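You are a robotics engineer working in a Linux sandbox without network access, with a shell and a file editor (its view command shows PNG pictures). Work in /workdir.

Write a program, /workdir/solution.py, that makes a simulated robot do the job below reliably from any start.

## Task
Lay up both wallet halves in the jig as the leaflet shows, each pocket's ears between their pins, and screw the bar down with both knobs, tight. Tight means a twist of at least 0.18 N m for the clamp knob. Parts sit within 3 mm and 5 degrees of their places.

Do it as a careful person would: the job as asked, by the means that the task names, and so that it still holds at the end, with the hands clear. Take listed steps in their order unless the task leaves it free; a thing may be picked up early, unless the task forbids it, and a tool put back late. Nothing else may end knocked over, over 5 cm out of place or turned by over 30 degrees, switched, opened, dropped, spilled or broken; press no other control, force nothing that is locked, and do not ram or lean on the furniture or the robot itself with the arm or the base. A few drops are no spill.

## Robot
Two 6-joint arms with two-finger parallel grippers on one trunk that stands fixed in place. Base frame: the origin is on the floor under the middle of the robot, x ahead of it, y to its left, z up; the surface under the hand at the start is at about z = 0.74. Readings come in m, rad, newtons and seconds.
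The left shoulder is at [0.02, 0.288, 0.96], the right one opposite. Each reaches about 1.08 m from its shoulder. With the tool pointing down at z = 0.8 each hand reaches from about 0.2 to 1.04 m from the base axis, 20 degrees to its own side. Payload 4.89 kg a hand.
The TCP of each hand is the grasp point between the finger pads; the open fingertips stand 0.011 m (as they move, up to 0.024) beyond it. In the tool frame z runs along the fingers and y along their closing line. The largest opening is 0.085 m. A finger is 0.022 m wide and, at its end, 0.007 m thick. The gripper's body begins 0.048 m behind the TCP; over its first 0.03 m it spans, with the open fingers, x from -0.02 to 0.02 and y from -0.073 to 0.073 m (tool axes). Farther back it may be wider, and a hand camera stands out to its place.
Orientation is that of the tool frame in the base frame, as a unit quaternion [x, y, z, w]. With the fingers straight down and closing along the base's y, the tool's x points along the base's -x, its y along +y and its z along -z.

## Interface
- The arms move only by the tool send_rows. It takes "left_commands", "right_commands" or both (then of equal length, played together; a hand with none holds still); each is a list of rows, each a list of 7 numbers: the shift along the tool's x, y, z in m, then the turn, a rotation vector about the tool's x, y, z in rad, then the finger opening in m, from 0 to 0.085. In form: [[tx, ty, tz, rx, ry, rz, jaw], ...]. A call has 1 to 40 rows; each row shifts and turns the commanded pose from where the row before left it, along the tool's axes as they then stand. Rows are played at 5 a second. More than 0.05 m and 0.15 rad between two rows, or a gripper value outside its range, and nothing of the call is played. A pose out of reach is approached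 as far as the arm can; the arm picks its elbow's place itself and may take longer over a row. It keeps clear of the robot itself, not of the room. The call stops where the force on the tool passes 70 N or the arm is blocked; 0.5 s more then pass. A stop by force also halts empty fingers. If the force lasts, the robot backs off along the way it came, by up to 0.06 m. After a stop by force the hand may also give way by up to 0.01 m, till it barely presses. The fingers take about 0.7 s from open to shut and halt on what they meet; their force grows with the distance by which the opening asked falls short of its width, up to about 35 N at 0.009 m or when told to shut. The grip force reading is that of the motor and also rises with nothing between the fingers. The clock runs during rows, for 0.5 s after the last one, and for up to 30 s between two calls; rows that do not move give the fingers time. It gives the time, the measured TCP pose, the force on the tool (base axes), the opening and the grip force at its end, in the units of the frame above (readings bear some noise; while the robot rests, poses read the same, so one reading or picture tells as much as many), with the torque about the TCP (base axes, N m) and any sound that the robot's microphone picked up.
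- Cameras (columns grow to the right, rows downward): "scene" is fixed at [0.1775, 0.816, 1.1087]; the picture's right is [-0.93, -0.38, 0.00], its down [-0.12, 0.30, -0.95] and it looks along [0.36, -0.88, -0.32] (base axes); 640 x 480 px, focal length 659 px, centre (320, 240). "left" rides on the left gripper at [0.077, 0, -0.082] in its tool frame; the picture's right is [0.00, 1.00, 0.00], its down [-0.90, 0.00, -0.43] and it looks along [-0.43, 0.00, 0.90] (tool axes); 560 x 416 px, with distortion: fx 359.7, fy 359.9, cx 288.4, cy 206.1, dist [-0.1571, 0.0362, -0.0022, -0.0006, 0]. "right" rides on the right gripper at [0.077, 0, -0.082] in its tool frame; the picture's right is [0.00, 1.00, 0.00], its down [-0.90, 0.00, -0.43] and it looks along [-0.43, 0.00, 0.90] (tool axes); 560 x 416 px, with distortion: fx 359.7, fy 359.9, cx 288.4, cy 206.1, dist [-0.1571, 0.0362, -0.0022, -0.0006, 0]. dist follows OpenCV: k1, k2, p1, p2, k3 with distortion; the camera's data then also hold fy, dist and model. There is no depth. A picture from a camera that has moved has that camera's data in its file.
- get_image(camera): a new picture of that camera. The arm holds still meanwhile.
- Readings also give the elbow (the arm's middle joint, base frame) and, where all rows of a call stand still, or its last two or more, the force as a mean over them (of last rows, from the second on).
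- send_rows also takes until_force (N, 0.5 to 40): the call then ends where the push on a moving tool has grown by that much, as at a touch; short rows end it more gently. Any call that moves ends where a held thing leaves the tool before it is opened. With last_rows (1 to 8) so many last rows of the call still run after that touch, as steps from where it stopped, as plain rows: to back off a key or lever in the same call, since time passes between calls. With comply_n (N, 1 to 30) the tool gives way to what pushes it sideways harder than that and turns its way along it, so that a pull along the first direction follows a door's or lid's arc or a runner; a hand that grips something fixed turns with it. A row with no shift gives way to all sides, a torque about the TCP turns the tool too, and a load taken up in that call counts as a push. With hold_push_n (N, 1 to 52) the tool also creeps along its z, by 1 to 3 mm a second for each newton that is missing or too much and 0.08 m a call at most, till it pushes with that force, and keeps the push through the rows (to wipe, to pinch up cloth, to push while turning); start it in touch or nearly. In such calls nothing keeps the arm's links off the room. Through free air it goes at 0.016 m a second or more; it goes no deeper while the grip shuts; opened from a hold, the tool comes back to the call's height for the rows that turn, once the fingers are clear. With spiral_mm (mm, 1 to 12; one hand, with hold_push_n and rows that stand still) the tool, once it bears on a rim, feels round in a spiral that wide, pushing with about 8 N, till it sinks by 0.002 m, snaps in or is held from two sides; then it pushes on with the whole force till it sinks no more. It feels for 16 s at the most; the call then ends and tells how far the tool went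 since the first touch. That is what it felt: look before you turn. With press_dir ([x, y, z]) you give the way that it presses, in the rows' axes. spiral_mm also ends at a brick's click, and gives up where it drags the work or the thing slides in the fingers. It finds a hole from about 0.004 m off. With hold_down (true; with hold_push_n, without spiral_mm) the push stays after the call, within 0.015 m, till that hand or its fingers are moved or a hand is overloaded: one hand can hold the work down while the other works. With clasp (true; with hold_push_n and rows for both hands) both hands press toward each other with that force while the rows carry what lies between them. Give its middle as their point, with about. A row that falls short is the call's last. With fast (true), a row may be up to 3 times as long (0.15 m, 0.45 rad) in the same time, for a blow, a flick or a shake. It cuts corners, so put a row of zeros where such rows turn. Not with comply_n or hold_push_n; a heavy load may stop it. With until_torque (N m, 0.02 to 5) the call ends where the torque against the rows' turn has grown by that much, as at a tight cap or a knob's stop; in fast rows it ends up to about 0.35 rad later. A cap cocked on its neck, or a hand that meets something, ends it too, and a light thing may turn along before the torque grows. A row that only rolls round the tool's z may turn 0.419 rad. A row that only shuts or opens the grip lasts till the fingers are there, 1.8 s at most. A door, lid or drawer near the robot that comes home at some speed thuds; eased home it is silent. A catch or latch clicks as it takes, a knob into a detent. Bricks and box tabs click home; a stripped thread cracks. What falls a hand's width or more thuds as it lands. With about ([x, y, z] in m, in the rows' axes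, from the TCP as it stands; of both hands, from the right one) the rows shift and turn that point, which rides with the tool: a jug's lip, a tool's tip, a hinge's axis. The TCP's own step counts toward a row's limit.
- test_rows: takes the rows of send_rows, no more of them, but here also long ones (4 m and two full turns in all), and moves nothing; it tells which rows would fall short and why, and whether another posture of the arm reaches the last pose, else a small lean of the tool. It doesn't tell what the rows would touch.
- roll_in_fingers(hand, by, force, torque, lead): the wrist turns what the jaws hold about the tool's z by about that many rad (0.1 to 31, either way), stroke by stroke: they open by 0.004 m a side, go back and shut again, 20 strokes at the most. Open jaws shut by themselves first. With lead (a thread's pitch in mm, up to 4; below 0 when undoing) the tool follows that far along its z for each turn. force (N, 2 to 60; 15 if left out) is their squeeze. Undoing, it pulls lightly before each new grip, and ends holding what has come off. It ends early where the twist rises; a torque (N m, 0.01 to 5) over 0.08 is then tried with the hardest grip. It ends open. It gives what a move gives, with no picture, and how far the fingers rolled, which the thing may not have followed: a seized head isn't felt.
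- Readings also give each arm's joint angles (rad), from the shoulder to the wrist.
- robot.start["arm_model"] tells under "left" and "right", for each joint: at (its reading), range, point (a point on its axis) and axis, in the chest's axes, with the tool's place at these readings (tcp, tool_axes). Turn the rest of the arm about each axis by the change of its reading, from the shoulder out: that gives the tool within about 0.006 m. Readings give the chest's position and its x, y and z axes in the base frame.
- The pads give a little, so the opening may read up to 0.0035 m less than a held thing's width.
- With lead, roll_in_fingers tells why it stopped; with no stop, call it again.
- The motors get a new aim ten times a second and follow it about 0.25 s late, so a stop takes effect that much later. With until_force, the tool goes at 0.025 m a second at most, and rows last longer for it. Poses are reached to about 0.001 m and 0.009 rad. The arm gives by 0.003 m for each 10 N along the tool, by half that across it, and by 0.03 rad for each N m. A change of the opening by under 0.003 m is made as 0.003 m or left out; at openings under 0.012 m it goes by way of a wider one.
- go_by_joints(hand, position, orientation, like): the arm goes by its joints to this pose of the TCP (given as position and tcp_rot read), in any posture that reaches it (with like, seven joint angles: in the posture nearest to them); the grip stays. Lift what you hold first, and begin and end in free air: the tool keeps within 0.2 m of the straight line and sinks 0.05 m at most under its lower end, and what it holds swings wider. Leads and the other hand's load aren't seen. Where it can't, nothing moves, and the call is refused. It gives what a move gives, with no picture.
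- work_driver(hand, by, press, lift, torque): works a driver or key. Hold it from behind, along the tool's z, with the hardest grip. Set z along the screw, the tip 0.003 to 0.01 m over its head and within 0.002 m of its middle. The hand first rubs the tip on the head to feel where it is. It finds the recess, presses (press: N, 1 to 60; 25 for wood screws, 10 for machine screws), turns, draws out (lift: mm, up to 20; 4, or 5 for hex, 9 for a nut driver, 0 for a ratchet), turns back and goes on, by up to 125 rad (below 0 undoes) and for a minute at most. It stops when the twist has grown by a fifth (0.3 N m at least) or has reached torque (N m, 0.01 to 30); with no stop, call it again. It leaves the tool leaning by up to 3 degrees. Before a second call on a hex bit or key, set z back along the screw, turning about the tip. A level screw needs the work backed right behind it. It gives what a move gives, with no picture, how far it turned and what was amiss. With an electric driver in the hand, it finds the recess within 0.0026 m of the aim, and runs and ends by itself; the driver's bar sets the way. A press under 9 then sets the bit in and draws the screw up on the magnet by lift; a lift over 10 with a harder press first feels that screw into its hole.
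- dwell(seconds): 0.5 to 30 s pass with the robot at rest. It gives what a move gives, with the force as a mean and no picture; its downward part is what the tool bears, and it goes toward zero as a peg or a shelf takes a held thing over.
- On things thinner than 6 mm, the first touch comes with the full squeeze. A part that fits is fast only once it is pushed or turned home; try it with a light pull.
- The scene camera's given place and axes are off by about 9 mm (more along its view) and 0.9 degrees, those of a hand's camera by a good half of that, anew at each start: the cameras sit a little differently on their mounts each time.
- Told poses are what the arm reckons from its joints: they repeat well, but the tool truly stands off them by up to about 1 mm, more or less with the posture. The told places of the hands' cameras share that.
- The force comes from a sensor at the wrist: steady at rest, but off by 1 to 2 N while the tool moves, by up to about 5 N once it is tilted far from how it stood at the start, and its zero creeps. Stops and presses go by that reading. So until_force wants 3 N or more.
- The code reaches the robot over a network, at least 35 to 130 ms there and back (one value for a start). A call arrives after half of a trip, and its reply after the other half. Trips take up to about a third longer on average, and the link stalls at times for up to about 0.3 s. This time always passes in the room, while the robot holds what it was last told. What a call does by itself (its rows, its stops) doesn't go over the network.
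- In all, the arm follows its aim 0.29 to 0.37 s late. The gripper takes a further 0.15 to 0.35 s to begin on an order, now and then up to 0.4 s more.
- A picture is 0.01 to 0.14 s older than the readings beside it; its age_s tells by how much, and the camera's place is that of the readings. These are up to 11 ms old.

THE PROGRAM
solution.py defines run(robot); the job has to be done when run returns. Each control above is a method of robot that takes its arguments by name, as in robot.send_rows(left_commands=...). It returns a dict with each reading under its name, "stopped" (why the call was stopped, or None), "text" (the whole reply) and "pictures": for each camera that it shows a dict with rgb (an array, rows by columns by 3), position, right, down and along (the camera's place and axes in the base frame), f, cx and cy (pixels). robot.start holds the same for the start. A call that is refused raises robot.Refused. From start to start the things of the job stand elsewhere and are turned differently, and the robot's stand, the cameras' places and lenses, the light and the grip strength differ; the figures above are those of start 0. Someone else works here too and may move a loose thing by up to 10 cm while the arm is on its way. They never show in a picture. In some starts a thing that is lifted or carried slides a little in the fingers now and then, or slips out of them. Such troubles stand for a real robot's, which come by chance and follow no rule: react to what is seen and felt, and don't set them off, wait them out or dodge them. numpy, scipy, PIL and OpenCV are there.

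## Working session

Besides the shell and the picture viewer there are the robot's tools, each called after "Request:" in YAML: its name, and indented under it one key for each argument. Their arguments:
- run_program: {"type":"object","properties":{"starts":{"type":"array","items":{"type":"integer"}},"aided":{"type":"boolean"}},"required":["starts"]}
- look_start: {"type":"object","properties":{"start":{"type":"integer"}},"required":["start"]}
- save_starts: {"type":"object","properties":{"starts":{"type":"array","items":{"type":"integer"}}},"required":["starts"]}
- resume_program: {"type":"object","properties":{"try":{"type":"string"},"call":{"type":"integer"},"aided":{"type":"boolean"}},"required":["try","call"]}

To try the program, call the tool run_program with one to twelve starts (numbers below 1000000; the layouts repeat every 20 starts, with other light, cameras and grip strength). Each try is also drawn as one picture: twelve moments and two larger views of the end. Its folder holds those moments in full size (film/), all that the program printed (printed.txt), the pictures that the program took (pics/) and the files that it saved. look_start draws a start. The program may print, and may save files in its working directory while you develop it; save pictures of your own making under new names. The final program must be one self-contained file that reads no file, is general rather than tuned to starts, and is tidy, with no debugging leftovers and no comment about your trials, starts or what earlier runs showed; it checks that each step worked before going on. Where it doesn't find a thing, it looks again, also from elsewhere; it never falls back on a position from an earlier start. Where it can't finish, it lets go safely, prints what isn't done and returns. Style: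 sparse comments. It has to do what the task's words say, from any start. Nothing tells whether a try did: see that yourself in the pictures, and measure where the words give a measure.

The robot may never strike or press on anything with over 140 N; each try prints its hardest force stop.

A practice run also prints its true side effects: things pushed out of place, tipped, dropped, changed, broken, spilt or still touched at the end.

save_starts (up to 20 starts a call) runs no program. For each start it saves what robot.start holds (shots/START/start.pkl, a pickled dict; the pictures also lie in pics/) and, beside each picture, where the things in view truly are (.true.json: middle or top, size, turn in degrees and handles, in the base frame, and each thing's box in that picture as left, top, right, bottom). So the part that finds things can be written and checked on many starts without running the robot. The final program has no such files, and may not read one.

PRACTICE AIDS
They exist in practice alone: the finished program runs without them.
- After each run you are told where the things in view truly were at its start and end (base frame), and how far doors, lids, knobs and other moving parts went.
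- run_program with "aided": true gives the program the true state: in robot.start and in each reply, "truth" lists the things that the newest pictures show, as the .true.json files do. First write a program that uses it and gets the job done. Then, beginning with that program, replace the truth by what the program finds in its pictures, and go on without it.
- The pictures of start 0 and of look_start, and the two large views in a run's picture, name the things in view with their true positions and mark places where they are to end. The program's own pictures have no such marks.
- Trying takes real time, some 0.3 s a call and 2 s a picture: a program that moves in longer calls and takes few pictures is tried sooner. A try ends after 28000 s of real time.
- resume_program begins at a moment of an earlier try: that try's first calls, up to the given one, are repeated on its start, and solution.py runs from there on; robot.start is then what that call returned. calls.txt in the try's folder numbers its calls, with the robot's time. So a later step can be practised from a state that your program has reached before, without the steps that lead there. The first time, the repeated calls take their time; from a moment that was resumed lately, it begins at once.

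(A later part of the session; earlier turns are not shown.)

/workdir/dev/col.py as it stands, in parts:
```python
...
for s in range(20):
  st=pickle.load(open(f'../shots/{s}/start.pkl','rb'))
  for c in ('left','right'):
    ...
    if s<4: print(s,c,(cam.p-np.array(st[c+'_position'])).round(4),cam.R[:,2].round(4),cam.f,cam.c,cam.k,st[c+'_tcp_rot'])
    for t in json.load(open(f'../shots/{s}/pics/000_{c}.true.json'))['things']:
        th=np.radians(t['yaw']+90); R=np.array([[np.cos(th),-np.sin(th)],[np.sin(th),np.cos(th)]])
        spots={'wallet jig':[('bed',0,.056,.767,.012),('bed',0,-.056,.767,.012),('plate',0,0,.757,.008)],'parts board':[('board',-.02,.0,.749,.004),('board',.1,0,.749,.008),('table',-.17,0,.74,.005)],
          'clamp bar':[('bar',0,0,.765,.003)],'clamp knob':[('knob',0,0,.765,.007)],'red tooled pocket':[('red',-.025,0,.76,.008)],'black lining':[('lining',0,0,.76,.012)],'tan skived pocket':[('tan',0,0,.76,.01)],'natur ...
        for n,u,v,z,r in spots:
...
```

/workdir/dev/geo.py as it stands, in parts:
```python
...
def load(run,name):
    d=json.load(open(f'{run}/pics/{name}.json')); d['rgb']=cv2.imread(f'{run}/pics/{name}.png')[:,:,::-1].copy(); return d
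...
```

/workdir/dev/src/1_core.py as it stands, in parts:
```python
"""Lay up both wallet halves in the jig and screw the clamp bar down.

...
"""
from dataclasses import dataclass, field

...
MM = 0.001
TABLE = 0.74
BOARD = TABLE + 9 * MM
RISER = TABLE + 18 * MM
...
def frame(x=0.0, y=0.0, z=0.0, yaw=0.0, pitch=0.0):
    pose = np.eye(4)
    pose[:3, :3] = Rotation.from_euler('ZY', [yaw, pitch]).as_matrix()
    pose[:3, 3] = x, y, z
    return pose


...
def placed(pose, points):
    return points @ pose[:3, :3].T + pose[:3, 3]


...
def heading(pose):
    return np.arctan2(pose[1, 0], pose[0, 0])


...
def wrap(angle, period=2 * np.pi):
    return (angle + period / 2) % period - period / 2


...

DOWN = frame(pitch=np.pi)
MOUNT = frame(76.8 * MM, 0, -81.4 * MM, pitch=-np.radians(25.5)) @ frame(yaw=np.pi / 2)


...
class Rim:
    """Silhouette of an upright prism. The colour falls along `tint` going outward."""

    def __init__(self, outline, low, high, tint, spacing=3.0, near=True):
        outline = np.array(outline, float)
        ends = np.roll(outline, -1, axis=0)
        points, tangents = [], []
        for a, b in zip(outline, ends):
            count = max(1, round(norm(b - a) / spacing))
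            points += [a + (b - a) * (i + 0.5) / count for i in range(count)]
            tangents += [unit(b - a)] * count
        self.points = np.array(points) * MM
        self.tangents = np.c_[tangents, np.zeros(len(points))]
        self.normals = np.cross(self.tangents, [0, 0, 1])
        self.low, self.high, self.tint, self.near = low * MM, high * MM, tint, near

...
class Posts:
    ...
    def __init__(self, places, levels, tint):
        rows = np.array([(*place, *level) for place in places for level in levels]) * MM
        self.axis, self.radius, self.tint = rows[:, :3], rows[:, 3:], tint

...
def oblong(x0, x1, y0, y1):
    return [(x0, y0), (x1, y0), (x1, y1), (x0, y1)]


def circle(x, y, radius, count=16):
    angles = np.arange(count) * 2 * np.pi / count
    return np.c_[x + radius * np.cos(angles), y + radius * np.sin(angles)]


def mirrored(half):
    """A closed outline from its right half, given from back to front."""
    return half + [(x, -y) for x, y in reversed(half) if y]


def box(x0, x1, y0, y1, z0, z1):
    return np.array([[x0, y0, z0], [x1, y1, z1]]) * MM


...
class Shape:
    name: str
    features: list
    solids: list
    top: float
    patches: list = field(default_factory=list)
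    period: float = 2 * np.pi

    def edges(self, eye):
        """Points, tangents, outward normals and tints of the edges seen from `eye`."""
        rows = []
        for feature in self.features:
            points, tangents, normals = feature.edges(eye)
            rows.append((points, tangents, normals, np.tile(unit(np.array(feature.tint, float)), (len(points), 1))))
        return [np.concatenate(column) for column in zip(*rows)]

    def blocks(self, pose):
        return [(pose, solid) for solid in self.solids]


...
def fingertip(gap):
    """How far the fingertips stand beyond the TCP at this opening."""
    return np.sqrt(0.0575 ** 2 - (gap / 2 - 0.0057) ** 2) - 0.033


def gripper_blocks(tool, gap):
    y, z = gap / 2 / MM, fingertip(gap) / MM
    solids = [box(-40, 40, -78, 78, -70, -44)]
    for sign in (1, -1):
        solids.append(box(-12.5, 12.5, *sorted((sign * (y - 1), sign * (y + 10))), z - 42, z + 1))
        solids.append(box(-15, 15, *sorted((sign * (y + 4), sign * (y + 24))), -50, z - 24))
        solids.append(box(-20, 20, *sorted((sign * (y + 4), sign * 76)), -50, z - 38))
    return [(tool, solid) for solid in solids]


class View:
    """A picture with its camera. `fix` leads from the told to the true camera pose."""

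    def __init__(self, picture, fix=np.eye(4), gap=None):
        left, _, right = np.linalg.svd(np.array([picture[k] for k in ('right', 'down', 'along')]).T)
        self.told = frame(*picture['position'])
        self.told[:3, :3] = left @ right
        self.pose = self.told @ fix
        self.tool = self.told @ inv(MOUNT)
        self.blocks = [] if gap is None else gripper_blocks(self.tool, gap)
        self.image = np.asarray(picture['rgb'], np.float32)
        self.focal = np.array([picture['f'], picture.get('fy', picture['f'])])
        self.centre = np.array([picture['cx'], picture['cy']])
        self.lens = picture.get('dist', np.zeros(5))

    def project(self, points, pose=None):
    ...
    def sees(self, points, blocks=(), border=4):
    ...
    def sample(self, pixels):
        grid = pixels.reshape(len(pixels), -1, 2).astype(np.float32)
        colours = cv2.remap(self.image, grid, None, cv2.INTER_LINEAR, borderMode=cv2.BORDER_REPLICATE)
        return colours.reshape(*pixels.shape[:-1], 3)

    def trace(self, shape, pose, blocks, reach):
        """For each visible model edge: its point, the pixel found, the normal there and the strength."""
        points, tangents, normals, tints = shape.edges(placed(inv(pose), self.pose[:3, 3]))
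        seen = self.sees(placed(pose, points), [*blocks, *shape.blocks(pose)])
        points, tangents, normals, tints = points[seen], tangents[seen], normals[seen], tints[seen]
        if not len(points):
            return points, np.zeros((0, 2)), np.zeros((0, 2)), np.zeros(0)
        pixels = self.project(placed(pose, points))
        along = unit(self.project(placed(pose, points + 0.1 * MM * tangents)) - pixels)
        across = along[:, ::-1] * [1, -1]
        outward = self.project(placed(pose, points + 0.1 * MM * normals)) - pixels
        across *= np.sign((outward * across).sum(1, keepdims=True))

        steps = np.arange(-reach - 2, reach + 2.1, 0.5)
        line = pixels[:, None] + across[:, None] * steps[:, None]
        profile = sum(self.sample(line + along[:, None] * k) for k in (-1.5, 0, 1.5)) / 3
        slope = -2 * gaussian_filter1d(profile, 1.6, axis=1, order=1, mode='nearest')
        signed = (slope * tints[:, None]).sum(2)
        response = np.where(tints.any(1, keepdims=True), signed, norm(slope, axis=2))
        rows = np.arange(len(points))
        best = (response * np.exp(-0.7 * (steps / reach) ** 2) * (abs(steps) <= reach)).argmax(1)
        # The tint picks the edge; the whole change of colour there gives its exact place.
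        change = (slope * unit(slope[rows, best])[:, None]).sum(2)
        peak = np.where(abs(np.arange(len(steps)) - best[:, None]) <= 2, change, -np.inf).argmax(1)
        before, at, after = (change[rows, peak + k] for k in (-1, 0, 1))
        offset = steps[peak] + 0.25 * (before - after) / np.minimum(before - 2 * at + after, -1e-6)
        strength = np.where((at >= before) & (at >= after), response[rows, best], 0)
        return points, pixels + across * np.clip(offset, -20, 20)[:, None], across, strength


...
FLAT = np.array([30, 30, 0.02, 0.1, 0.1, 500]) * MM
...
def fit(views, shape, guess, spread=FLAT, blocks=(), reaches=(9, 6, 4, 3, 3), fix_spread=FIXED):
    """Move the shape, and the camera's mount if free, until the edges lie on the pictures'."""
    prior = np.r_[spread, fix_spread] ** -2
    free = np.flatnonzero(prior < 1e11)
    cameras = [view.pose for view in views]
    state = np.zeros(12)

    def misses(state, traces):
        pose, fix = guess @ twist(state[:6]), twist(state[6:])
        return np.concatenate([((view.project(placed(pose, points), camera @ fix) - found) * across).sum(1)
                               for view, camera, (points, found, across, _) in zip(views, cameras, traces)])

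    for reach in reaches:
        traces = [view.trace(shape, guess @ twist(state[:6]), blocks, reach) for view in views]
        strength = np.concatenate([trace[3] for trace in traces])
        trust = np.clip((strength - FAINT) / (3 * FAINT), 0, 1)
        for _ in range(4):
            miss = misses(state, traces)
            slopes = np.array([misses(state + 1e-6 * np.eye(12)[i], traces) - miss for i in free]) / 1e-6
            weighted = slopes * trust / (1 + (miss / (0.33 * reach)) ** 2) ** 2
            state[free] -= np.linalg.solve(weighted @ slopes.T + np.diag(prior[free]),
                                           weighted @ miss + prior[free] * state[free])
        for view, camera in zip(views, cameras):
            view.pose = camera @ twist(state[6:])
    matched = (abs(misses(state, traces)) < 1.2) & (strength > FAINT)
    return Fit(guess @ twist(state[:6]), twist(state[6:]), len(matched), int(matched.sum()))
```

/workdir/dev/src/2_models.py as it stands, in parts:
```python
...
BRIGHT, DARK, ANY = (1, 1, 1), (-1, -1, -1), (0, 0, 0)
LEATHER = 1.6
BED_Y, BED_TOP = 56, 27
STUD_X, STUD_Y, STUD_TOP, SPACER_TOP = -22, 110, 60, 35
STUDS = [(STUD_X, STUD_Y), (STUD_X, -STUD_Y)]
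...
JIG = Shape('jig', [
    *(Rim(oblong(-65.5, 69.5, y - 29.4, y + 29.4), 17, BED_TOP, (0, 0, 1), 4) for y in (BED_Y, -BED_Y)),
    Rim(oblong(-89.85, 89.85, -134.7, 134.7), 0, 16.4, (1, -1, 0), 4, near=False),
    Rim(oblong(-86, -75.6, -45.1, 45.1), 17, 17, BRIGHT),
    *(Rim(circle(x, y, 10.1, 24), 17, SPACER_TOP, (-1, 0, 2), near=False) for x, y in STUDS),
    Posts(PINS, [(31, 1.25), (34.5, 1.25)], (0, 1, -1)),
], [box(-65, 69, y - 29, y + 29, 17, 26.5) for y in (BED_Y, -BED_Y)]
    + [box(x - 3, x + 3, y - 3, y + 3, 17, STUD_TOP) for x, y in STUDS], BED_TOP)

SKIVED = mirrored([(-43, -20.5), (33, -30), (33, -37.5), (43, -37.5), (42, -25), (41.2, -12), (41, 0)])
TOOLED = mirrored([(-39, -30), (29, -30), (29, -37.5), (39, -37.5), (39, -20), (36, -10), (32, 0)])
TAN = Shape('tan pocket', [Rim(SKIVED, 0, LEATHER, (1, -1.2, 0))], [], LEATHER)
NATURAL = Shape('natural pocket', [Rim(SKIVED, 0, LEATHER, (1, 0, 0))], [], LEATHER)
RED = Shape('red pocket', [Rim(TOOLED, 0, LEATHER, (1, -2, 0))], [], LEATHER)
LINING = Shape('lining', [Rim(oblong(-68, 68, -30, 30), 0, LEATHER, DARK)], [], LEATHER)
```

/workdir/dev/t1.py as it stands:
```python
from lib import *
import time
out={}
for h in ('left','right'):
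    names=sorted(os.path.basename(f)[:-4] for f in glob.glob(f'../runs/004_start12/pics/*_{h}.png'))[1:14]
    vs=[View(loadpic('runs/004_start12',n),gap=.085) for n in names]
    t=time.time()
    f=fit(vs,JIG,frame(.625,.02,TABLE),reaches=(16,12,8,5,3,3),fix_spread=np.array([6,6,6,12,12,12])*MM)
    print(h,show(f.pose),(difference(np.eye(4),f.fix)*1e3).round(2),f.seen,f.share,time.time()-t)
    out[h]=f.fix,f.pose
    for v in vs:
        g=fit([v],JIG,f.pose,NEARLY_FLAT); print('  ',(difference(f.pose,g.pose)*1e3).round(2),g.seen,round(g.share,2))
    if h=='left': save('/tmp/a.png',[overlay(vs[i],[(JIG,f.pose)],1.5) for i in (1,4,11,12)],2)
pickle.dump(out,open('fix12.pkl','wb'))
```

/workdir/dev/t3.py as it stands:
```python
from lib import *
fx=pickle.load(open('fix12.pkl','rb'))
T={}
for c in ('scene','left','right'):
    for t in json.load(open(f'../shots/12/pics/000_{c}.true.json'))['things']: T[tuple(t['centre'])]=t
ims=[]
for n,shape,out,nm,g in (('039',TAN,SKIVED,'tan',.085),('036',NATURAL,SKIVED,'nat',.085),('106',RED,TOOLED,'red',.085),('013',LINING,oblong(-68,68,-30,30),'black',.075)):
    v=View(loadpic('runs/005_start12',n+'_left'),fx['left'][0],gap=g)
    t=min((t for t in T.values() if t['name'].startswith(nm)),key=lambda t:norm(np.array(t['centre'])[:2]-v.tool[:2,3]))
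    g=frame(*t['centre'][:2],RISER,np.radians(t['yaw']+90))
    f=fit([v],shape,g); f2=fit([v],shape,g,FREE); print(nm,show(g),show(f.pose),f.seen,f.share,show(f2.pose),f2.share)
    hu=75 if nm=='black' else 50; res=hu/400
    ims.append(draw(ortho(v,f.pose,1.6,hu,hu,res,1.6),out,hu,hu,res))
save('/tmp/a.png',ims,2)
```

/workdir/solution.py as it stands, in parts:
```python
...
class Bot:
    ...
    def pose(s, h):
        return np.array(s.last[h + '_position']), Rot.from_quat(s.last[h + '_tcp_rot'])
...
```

View /tmp/a.png

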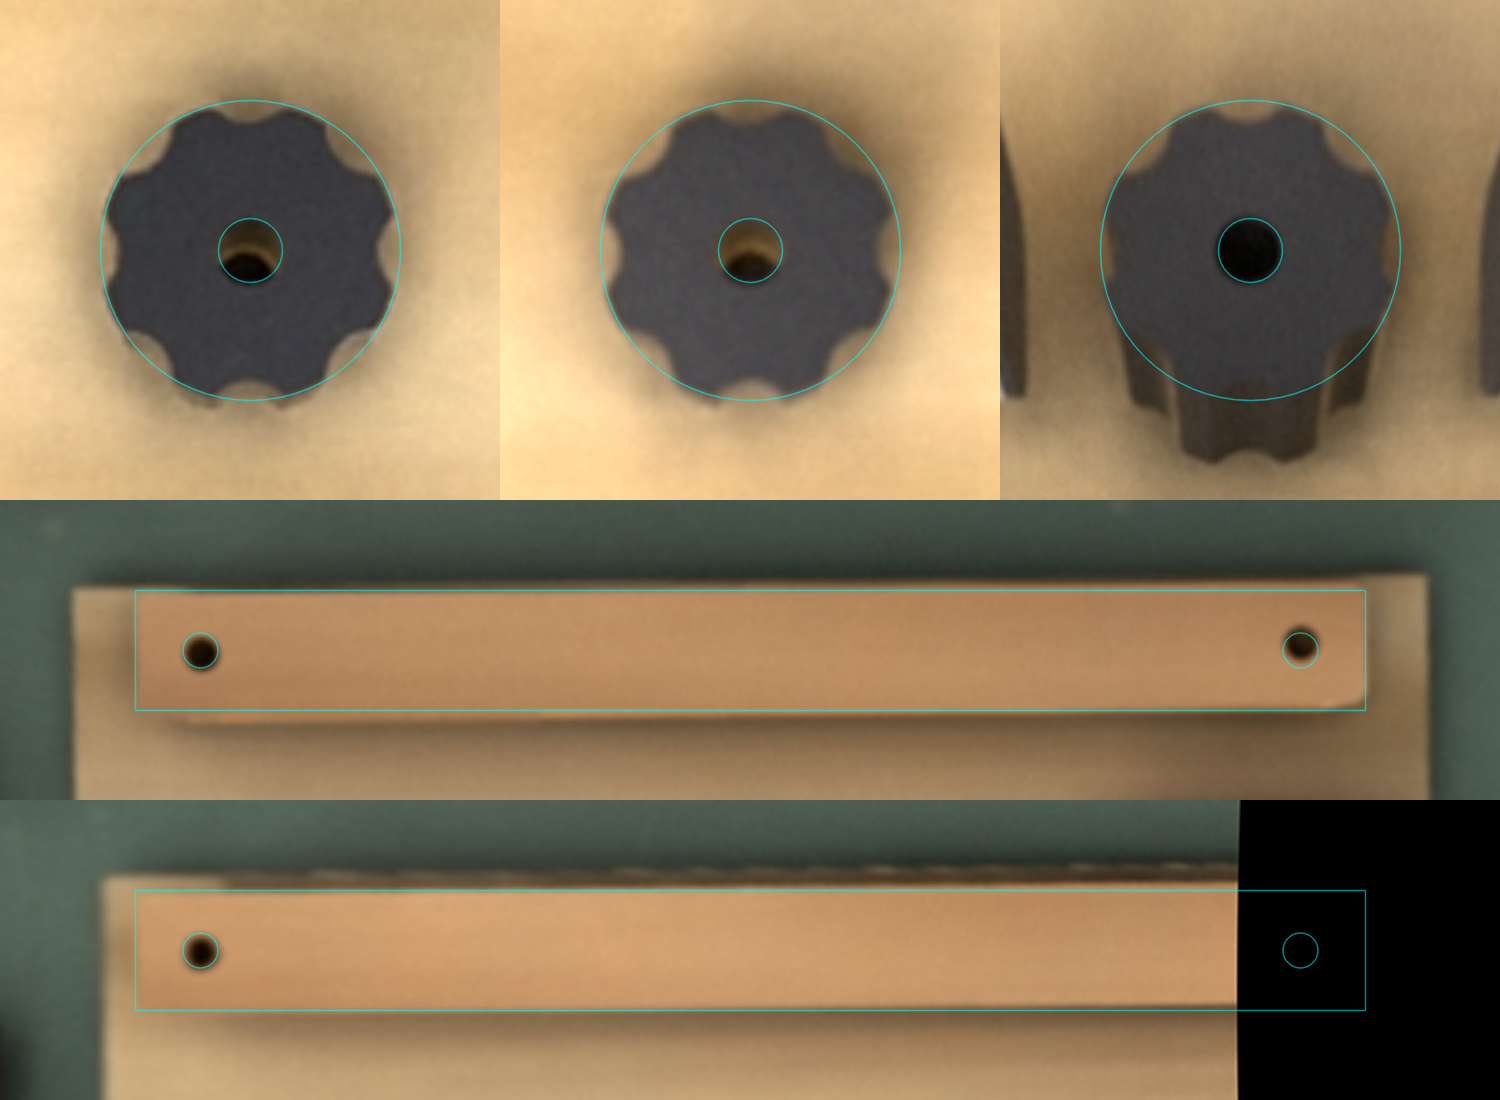

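```bash
cd /workdir/dev; python - <<'E'
s=open('src/1_core.py').read()
s=s.replace('''DOWN = frame(pitch=np.pi)
MOUNT = frame(76.8 * MM, 0, -81.4 * MM, pitch=-np.radians(25.5)) @ frame(yaw=np.pi / 2)
''','''# A hand's pose is that of its TCP, with z up the fingers and x away from the camera.
TOOL = frame(pitch=np.pi)
MOUNT = TOOL @ frame(76.8 * MM, 0, -81.4 * MM, pitch=-np.radians(25.5)) @ frame(yaw=np.pi / 2)
''')
s=s.replace('''    def __init__(self, outline, low, high, tint, spacing=3.0, near=True):
        outline = np.array(outline, float)
        ends = np.roll(outline, -1, axis=0)
        points, tangents = [], []
        for a, b in zip(outline, ends):''','''    def __init__(self, outline, low, high, tint, spacing=3.0, near=True, closed=True):
        corners = np.array([*outline, outline[0]] if closed else outline, float)
        points, tangents = [], []
        for a, b in zip(corners, corners[1:]):''')
s=s.replace('''def gripper_blocks(tool, gap):
    y, z = gap / 2 / MM, fingertip(gap) / MM
    solids = [box(-40, 40, -78, 78, -70, -44)]
    for sign in (1, -1):
        solids.append(box(-12.5, 12.5, *sorted((sign * (y - 1), sign * (y + 10))), z - 42, z + 1))
        solids.append(box(-15, 15, *sorted((sign * (y + 4), sign * (y + 24))), -50, z - 24))
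        solids.append(box(-20, 20, *sorted((sign * (y + 4), sign * 76)), -50, z - 38))
    return [(tool, solid) for solid in solids]
''','''def gripper_blocks(hand, gap):
    y, z = gap / 2 / MM, -fingertip(gap) / MM
    solids = [box(-30, 30, -78, 78, 44, 70)]
    for sign in (1, -1):
        solids += [box(-12.5, 12.5, sign * (y - 1), sign * (y + 10), z - 1, z + 42),
                   box(-14, 14, sign * (y + 4), sign * (y + 20), z + 22, 50),
                   box(-20, 20, sign * (y + 4), sign * 76, z + 40, 50)]
    return [(hand, solid) for solid in solids]
''')
s=s.replace('''        self.tool = self.told @ inv(MOUNT)
        self.blocks = [] if gap is None else gripper_blocks(self.tool, gap)
''','''        self.hand = self.told @ inv(MOUNT)
        self.blocks = gripper_blocks(self.hand, gap)
''').replace("def __init__(self, picture, fix=np.eye(4), gap=None):","def __init__(self, picture, fix, gap):")
s=s.replace('''    top: float
    patches: list = field(default_factory=list)
    period: float = 2 * np.pi
''','''    patches: list
    period: float = 2 * np.pi
''').replace("dataclass, field","dataclass")
s+='''

def has_colours(view, shape, pose, blocks=()):
    """Whether the shape's patches, as far as they show, have their brightness, redness and yellowness."""
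    shown = 0
    for points, limits in shape.patches:
        points = placed(pose, np.array(points) * MM)
        points = points[view.sees(points, blocks)]
        if len(points):
            shown += 1
            red, green, blue = np.log(np.median(view.sample(view.project(points)), 0) + 8)
            colour = np.exp((red + green + blue) / 3) - 8, red - green, green - blue
            if not all(low <= value <= high for value, (low, high) in zip(colour, limits)):
                return False
    return shown > 0


def edge_field(view, grid, height):
    """Edge directions, as doubled angles, in the picture laid flat on a level plane."""
    points = np.dstack([grid, np.full(grid.shape[:2], height)])
    flat = cv2.GaussianBlur(np.sqrt(view.sample(view.project(points))), (0, 0), 0.7)
    slope = np.gradient(flat, axis=0) + 1j * np.gradient(flat, axis=1)
    doubled = (slope ** 2).sum(2)
    doubled *= cv2.erode(view.sees(points).astype(np.uint8), np.ones((5, 5))) / (abs(doubled) + 0.15)
    return cv2.GaussianBlur(np.dstack([doubled.real, doubled.imag]).astype(np.float32), (0, 0), 0.8)


def candidates(view, shape, floor, count):
    """The poses on a level floor at which the shape's outline best meets the picture's edges."""
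    rims = [feature for feature in shape.features if isinstance(feature, Rim)]
    radius = max(norm(rim.points, axis=1).max() for rim in rims)
    cell = np.clip(radius / 32, 1.3 * MM, 3 * MM)
    eye, along = view.pose[:3, 3], view.pose[:3, 2]
    middle = eye + along * (floor - eye[2]) / along[2]
    axis = np.arange(-1, 1, cell / (eye[2] - floor)) * (eye[2] - floor)
    grid = np.stack(np.meshgrid(axis, axis, indexing='ij'), -1) + middle[:2]
    margin = int(radius / cell) + 2
    fields = {height: np.pad(edge_field(view, grid, floor + height), [(margin, margin)] * 2 + [(0, 0)])
              for height in {round(rim.high, 2): rim.high for rim in rims}.values()}

    yaws = np.linspace(0, shape.period, int(shape.period * radius / cell / 2) + 1, endpoint=False)
    scores = np.zeros((len(yaws), *grid.shape[:2]), np.float32)
    for score, yaw in zip(scores, yaws):
        turn = frame(yaw=yaw)[:2, :2]
        for height, edges in fields.items():
            template = np.zeros((2 * margin + 1, 2 * margin + 1, 2), np.float32)
            for rim in rims:
                if round(rim.high, 2) == round(height, 2):
                    cells = np.rint(rim.points @ turn.T / cell).astype(int) + margin
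                    doubled = (rim.normals[:, :2] @ turn.T @ [1, 1j]) ** 2
                    template[cells[:, 0], cells[:, 1]] = np.c_[doubled.real, doubled.imag]
            score += cv2.matchTemplate(edges, template, cv2.TM_CCORR)

    poses = []
    for _ in range(count):
        k, i, j = np.unravel_index(scores.argmax(), scores.shape)
        poses.append(frame(*grid[i, j], floor, yaws[k]))
        close = norm(grid - grid[i, j], axis=2) < 12 * MM
        scores[(abs(wrap(yaws - yaws[k], shape.period)) < 0.5)[:, None, None] & close] = -np.inf
    return poses


def search(view, shape, floor, spread=FLAT, count=10):
    """All sightings of the shape in the picture, the best first."""
    whole = len(shape.edges(np.array([0, 0, 1.0]))[0])
    fits = [fit([view], shape, pose, spread) for pose in candidates(view, shape, floor, count)]
    fits = [found for found in fits if found.matched > 0.4 * whole and found.share > 0.6
            and has_colours(view, shape, found.pose)]
    return sorted(fits, key=lambda found: -found.matched)
'''
open('src/1_core.py','w').write(s)
s=open('src/2_models.py').read()
a=s.index('], [box(-65')
s=s[:a]+'''], [box(-65, 69, y - 29, y + 29, 17, 26.5) for y in (BED_Y, -BED_Y)]
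    + [box(x - 3, x + 3, y - 3, y + 3, 17, STUD_TOP) for x, y in STUDS],
    [([(x, 0, 17) for x in (-65, -45, 10, 30, 50, 70)], ((20, 125), (0.0, 0.4), (0.0, 0.4)))])

GREY = (-0.2, 0.26), (-0.2, 0.22)
ON_TOP = [(x, y, LEATHER) for x in (-24, 12, 22) for y in (-17, 17)]
BAND = [(-43, -20.5), (-29, -22.25), (-29, 22.25), (-43, 20.5)]
SKIVED = mirrored([(-29, -22.25), (33, -30), (33, -37.5), (43, -37.5), (43, -30), (41.7, -18), (41, 0)])
TOOLED = mirrored([(-39, -30), (29, -30), (29, -37.5), (39, -37.5), (39, -30), (38.3, -20), (36, -10), (32, 0)])
STAR = circle(0, 0, 1, 10) * np.tile([[13], [5.3]], (5, 1)) - [5, 0]
GEAR = [r * np.array([np.cos(a), np.sin(a)]) for notch in range(0, 360, 45)
        for a, r in zip(np.radians([-13.5, -8, 0, 8, 13.5]) + np.radians(notch), (15, 13.45, 12.8, 13.45, 15))]

LINING = Shape('lining', [Rim(oblong(-68, 68, -30, 30), 0, LEATHER, DARK)],
               [box(-69, 69, -31, 31, 0, LEATHER)], [(ON_TOP, ((5, 70), *GREY))], np.pi)
TAN = Shape('tan pocket', [Rim(SKIVED, LEATHER, LEATHER, (1, -1.2, 0), closed=False),
                           Rim(BAND, LEATHER, LEATHER, (1, 0, -1.5))],
            [box(-44, 44, -31, 31, 0, LEATHER), box(32, 44, -38.5, 38.5, 0, LEATHER)],
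            [(ON_TOP, ((20, 115), (0.36, 0.9), (0.2, 0.95)))])
NATURAL = Shape('natural pocket', [Rim(SKIVED, 0, LEATHER, (1, 0, 0), closed=False), Rim(BAND, 0, LEATHER, BRIGHT)],
                TAN.solids, [(ON_TOP, ((70, 230), (0.1, 0.42), (0.12, 0.55)))])
RED = Shape('red pocket', [Rim(TOOLED, 0, LEATHER, (1, -2, 0)), Rim(STAR, LEATHER, LEATHER, (-1, 0, 0), 4)],
            [box(-40, 40, -31, 31, 0, LEATHER), box(28, 40, -38.5, 38.5, 0, LEATHER)],
            [(ON_TOP, ((15, 125), (0.4, 1.6), (-0.2, 0.35)))])
BAR = Shape('clamp bar', [Rim(oblong(-123, 123, -12, 12), 0.4, 15.6, ANY, 4),
                          *(Rim(circle(x, 0, 3.5, 24)[::-1], 16, 16, BRIGHT, near=False) for x in (STUD_Y, -STUD_Y))],
            [box(-124, 124, -13, 13, 0, 16)],
            [([(x, 0, 16) for x in range(-95, 96, 10)], ((55, 220), (0.12, 0.5), (0.2, 0.6)))], np.pi)
KNOB = Shape('knob', [Rim(GEAR, 0, 16, DARK), Rim(circle(0, 0, 3.2)[::-1], 16, 16, (0, 0, 1))],
             [box(-16, 16, -16, 16, 0, 16)], [([(x, y, 16) for x, y in circle(0, 0, 8, 8)], ((5, 125), *GREY))],
             np.pi / 4)
'''
open('src/2_models.py','w').write(s)
s=open('src/1_core.py').read()
s=s.replace("seen = self.sees(placed(pose, points), [*blocks, *shape.blocks(pose)])","seen = self.sees(placed(pose, points), blocks)")
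open('src/1_core.py','w').write(s)
E
cat > t5.py <<'E'
from lib import *
import time
names={'wallet jig':(JIG,TABLE,90),'black lining':(LINING,RISER,90),'tan skived pocket':(TAN,RISER,90),'natural skived pocket':(NATURAL,RISER,90),'red tooled pocket':(RED,RISER,90),'clamp bar':(BAR,BOARD,0),'clamp knob':(KNOB,BOARD,90)}
sp=np.array([30,30,8,20,20,500])*MM
for s in map(int,sys.argv[1:]):
  st=pickle.load(open(f'../shots/{s}/start.pkl','rb'))
  for c in ('right','left'):
    v=View(st['pictures'][c],np.eye(4),.085); T=json.load(open(f'../shots/{s}/pics/000_{c}.true.json'))['things']; line=[]
    for n,(sh,z,dy) in names.items():
        t0=time.time(); F=search(v,sh,z,sp); dt=time.time()-t0
        tr=[t for t in T if t['name']==n]; got=set()
        for f in F:
            d=[(norm(f.pose[:2,3]-t['centre'][:2]),i) for i,t in enumerate(tr)]; e,i=min(d) if d else (9,0)
            ok=e<.018 and abs(wrap(heading(f.pose)-np.radians(tr[i]['yaw']+dy),sh.period))<.1
            if ok and i not in got: line.append(f'{sh.name[:3]} {f.matched}/{f.seen}')
            if ok: got.add(i)
            else: line.append(f'FALSE-{sh.name[:3]} {f.matched}/{f.seen} e{e*1e3:.0f}')
        for i,t in enumerate(tr):
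            g=frame(*t['centre'][:2],z,np.radians(t['yaw']+dy)); vis=v.sees(placed(g,sh.edges(np.array([0,0,1.]))[0])).mean()
            if i not in got and vis>.6: line.append(f'MISS-{sh.name[:3]} vis{vis:.2f}')
    print(s,c,', '.join(line),flush=True)
E
sed -i 's/v.tool/v.hand/' t3.py t4.py; sed -i 's/n),gap=.085)/n),np.eye(4),.085)/' t1.py; export OMP_NUM_THREADS=1 OPENBLAS_NUM_THREADS=1; time (python t5.py 0 1 2 3 4 5 6 7 8 9 > /tmp/o1 & python t5.py 10 11 12 13 14 15 16 17 18 19 > /tmp/o2; wait); cat /tmp/o1 /tmp/o2
```

```text
0 right FALSE-lin 104/130 e296, FALSE-lin 100/130 e294, FALSE-lin 94/130 e319, FALSE-lin 93/107 e24, FALSE-lin 90/101 e293, lin 89/89, FALSE-lin 81/130 e52, red 87/87, FALSE-red 53/80 e3, FALSE-cla 137/160 e34, FALSE-cla 135/160 e52, FALSE-cla 134/160 e52, FALSE-cla 131/159 e37, FALSE-cla 131/159 e37, FALSE-cla 130/159 e51, FALSE-cla 129/159 e51, FALSE-cla 128/159 e51, FALSE-cla 119/160 e87, cla 100/159, kno 58/64
0 left jig 414/492, lin 130/130, FALSE-lin 101/130 e27, tan 100/115, tan 100/115, nat 96/98, red 120/120, kno 57/64
1 right FALSE-lin 107/130 e287, FALSE-lin 97/118 e286, lin 79/79, FALSE-lin 79/97 e22, cla 139/160, FALSE-cla 139/160 e32, FALSE-cla 132/159 e31, FALSE-cla 132/160 e47, FALSE-cla 132/159 e31, FALSE-cla 130/160 e56, FALSE-cla 127/160 e47, FALSE-cla 119/160 e64, FALSE-cla 115/160 e56, FALSE-cla 115/159 e75, MISS-kno vis0.61
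1 left jig 527/562, FALSE-lin 113/130 e281, FALSE-lin 101/130 e277, MISS-lin vis0.67, red 120/120, FALSE-cla 118/160 e625, FALSE-cla 117/156 e642, FALSE-cla 117/160 e609, FALSE-cla 114/160 e626, FALSE-cla 113/159 e369, FALSE-cla 109/132 e666, kno 63/64
2 right lin 130/130, FALSE-lin 105/130 e31, FALSE-lin 104/130 e27, tan 100/115, tan 100/115, nat 114/115, red 120/120, FALSE-red 73/120 e5, cla 155/159, FALSE-cla 123/160 e30, FALSE-cla 120/160 e30, FALSE-cla 118/160 e32, FALSE-cla 118/160 e32, FALSE-cla 97/160 e29, kno 58/64
2 left jig 294/314, FALSE-lin 80/104 e27, lin 75/95, tan 100/115, tan 98/115, nat 113/115, red 120/120, FALSE-cla 106/160 e538, FALSE-cla 96/159 e638, kno 56/64
3 right lin 130/130, FALSE-lin 99/130 e26, FALSE-lin 99/130 e26, FALSE-lin 97/130 e31, nat 64/65, red 120/120, cla 159/160, FALSE-cla 126/160 e27, FALSE-cla 125/160 e27, FALSE-cla 117/160 e32, FALSE-cla 117/160 e32, kno 57/64
3 left jig 341/462, lin 130/130, FALSE-lin 104/130 e330, FALSE-lin 104/130 e19, FALSE-lin 103/130 e23, FALSE-lin 103/130 e326, tan 99/115, tan 99/115, nat 112/115, red 120/120, FALSE-cla 108/159 e710, FALSE-cla 84/131 e636, kno 60/64
4 right jig 320/455, lin 130/130, FALSE-lin 100/130 e24, tan 103/115, tan 100/115, nat 113/115, red 120/120, FALSE-cla 133/149 e19, FALSE-cla 130/160 e40, FALSE-cla 126/158 e72, FALSE-cla 121/155 e26, FALSE-cla 118/160 e57, cla 117/148, kno 59/64
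4 left jig 425/495, lin 111/130, FALSE-lin 101/130 e23, tan 99/115, tan 96/115, nat 98/99, red 120/120, kno 61/64, MISS-kno vis1.00
5 right lin 130/130, FALSE-lin 98/130 e29, red 120/120, cla 160/160, FALSE-cla 134/159 e46, FALSE-cla 129/160 e57, FALSE-cla 129/159 e42, FALSE-cla 129/160 e58, FALSE-cla 126/160 e38, FALSE-cla 121/159 e70, FALSE-cla 121/160 e54, FALSE-cla 116/160 e27, kno 57/64
5 left jig 247/268, FALSE-lin 76/106 e349, FALSE-cla 110/159 e596, FALSE-cla 92/151 e635
6 right lin 130/130, FALSE-lin 94/130 e31, FALSE-lin 93/130 e29, tan 103/115, tan 99/115, FALSE-tan 74/115 e109, nat 115/115, FALSE-nat 74/115 e42, red 120/120, cla 124/131, FALSE-cla 111/160 e28, FALSE-cla 106/122 e26, FALSE-cla 106/122 e26, FALSE-cla 103/159 e44, kno 57/64
6 left jig 438/494, FALSE-lin 104/130 e387, FALSE-lin 89/125 e281, lin 84/129, red 120/120, FALSE-cla 108/160 e621, FALSE-cla 108/160 e621, FALSE-cla 104/159 e599, FALSE-cla 100/160 e584, kno 63/64
7 right jig 324/410, lin 116/130, FALSE-lin 105/130 e29, tan 101/115, tan 100/115, nat 112/115, red 120/120, FALSE-red 82/120 e10, cla 158/160, FALSE-cla 141/160 e20, FALSE-cla 128/160 e45, FALSE-cla 118/160 e68, kno 57/64
7 left lin 123/130, FALSE-lin 101/130 e27, FALSE-lin 96/130 e20, FALSE-lin 89/130 e22, FALSE-lin 85/109 e381, tan 74/86, tan 71/71, nat 67/68, red 120/120, FALSE-cla 106/154 e362, FALSE-cla 105/154 e362, kno 59/64
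8 right lin 130/130, FALSE-lin 98/130 e26, FALSE-lin 92/120 e293, FALSE-lin 88/130 e21, FALSE-lin 88/114 e292, red 120/120, cla 160/160, FALSE-cla 121/159 e26, FALSE-cla 119/159 e31, FALSE-cla 118/160 e42, FALSE-cla 117/160 e19, FALSE-cla 110/160 e43, FALSE-cla 109/159 e30, FALSE-cla 107/160 e28, kno 58/64
8 left jig 341/462, lin 122/130, FALSE-lin 108/130 e319, FALSE-lin 97/130 e32, tan 100/115, tan 100/115, nat 113/115, FALSE-nat 76/115 e167, red 120/120, kno 60/64, kno 47/64
9 right lin 130/130, FALSE-lin 93/130 e27, FALSE-lin 93/130 e27, FALSE-lin 79/105 e22, red 120/120, cla 160/160, FALSE-cla 130/160 e66, FALSE-cla 129/160 e77, FALSE-cla 128/160 e77, FALSE-cla 125/160 e49, FALSE-cla 119/160 e54, FALSE-cla 115/160 e65, FALSE-cla 110/160 e20, kno 57/64
9 left jig 406/489, FALSE-lin 116/130 e370, red 120/120, FALSE-cla 112/160 e627, FALSE-cla 109/160 e648, FALSE-cla 106/160 e628, kno 56/64, FALSE-kno 40/64 e207
10 right FALSE-lin 78/94 e34, lin 76/76, cla 156/159, FALSE-cla 136/160 e31, FALSE-cla 135/160 e21, FALSE-cla 128/160 e47, FALSE-cla 128/160 e48, FALSE-cla 126/159 e36, FALSE-cla 125/159 e36, FALSE-cla 116/160 e57, FALSE-cla 111/159 e67, FALSE-cla 107/159 e73
10 left FALSE-cla 103/159 e611, FALSE-cla 99/160 e595, FALSE-cla 98/160 e643, FALSE-cla 98/160 e630
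11 right lin 130/130, FALSE-lin 98/130 e37, FALSE-lin 95/130 e23, tan 99/115, tan 99/115, nat 112/115, FALSE-nat 80/115 e52, red 120/120, FALSE-red 76/120 e5, cla 159/160, kno 59/64
11 left lin 130/130, FALSE-lin 98/130 e283, FALSE-lin 93/130 e36, FALSE-lin 92/130 e282, FALSE-lin 81/130 e44, red 120/120, FALSE-cla 124/160 e637, FALSE-cla 115/160 e623, FALSE-cla 109/160 e606, kno 58/64
12 right MISS-jig vis0.63, lin 130/130, FALSE-lin 94/130 e290, FALSE-lin 93/130 e25, FALSE-lin 91/130 e289, tan 95/110, tan 81/97, nat 93/97, red 120/120, cla 119/133, FALSE-cla 111/154 e30, FALSE-cla 100/160 e70, FALSE-cla 100/131 e20, kno 60/64
12 left jig 368/374, FALSE-lin 100/130 e25, FALSE-lin 96/130 e301, FALSE-lin 94/130 e301, FALSE-lin 93/130 e25, lin 89/130, FALSE-lin 79/130 e55, red 120/120, FALSE-cla 109/160 e590, FALSE-cla 108/160 e608, FALSE-cla 106/160 e623, FALSE-cla 103/159 e574, kno 62/64
13 right FALSE-lin 61/96 e51, lin 58/58, cla 158/160, FALSE-cla 133/159 e24, FALSE-cla 130/160 e23, FALSE-cla 127/160 e38, FALSE-cla 127/160 e38, FALSE-cla 127/160 e38, FALSE-cla 126/159 e29, FALSE-cla 120/160 e45, FALSE-cla 120/159 e45, FALSE-cla 108/137 e61
13 left jig 372/451, FALSE-lin 113/130 e273, lin 100/117, tan 63/63, red 120/120, FALSE-cla 102/147 e622, FALSE-cla 96/148 e588, FALSE-cla 85/132 e638, FALSE-cla 80/127 e650, kno 61/64
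14 right lin 130/130, FALSE-lin 103/130 e284, FALSE-lin 102/130 e287, FALSE-lin 94/130 e26, red 120/120, cla 159/160, FALSE-cla 136/160 e25, FALSE-cla 131/160 e28, FALSE-cla 122/160 e39, FALSE-cla 122/160 e39, FALSE-cla 116/160 e39, FALSE-cla 104/160 e28, kno 58/64
14 left jig 416/459, lin 121/130, FALSE-lin 96/130 e306, FALSE-lin 94/130 e22, FALSE-lin 94/130 e306, FALSE-lin 89/130 e23, red 120/120, FALSE-cla 113/159 e586, FALSE-cla 110/159 e584, FALSE-cla 105/160 e598, kno 64/64
15 right lin 130/130, FALSE-lin 105/130 e320, FALSE-lin 103/130 e30, FALSE-lin 102/130 e30, FALSE-lin 88/130 e319, red 120/120, cla 158/160, FALSE-cla 131/160 e32, FALSE-cla 129/159 e68, FALSE-cla 128/159 e68, FALSE-cla 122/159 e25, FALSE-cla 117/160 e26, FALSE-cla 102/160 e38, kno 60/64
15 left jig 463/520, FALSE-lin 104/130 e407, FALSE-lin 96/119 e410, tan 99/115, nat 98/99, red 120/120, kno 58/64
16 right lin 130/130, FALSE-lin 100/130 e24, FALSE-lin 97/130 e32, red 120/120, cla 160/160, FALSE-cla 116/160 e32, kno 63/64
16 left jig 369/487, lin 130/130, FALSE-lin 100/130 e34, FALSE-lin 96/130 e325, tan 99/115, tan 81/96, nat 81/83, red 120/120, FALSE-cla 113/160 e649, FALSE-cla 112/160 e649, FALSE-cla 102/160 e665, FALSE-cla 102/160 e603, FALSE-cla 100/160 e619, kno 58/64
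17 right lin 130/130, FALSE-lin 98/130 e28, FALSE-lin 97/130 e28, FALSE-lin 94/130 e30, FALSE-lin 79/130 e60, nat 71/72, red 120/120, cla 159/160, FALSE-cla 134/159 e19, FALSE-cla 121/159 e30, FALSE-cla 121/159 e30, FALSE-cla 109/158 e25, kno 58/64
17 left FALSE-lin 84/130 e392, lin 82/82, FALSE-cla 118/159 e629, FALSE-cla 115/160 e628, FALSE-cla 114/159 e648, FALSE-cla 113/160 e672, FALSE-cla 110/160 e683, MISS-kno vis0.69
18 right lin 121/121, FALSE-lin 96/130 e32, FALSE-lin 88/111 e26, FALSE-lin 87/111 e302, tan 100/115, tan 100/115, nat 113/115, red 120/120, FALSE-cla 133/160 e29, FALSE-cla 132/160 e29, cla 131/132, FALSE-cla 115/160 e52, FALSE-cla 109/124 e22, FALSE-cla 104/118 e33, kno 58/64
18 left jig 245/311, FALSE-lin 110/130 e318, FALSE-lin 109/130 e318, FALSE-lin 103/130 e317, tan 100/115, tan 100/115, nat 111/115, FALSE-nat 87/115 e163, red 90/92, kno 53/64, FALSE-kno 41/64 e1
19 right MISS-jig vis0.63, lin 130/130, FALSE-lin 96/130 e27, tan 78/94, tan 73/74, nat 71/74, red 120/120, cla 138/141, FALSE-cla 120/136 e22, FALSE-cla 120/159 e28, FALSE-cla 106/160 e35, FALSE-cla 98/160 e24, kno 59/64
19 left jig 408/480, red 119/120, FALSE-cla 108/158 e373, FALSE-cla 105/149 e351, FALSE-cla 103/157 e361, FALSE-cla 100/149 e592, kno 60/64
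real	4m35.193s
user	8m49.168s
sys	0m4.765s
```

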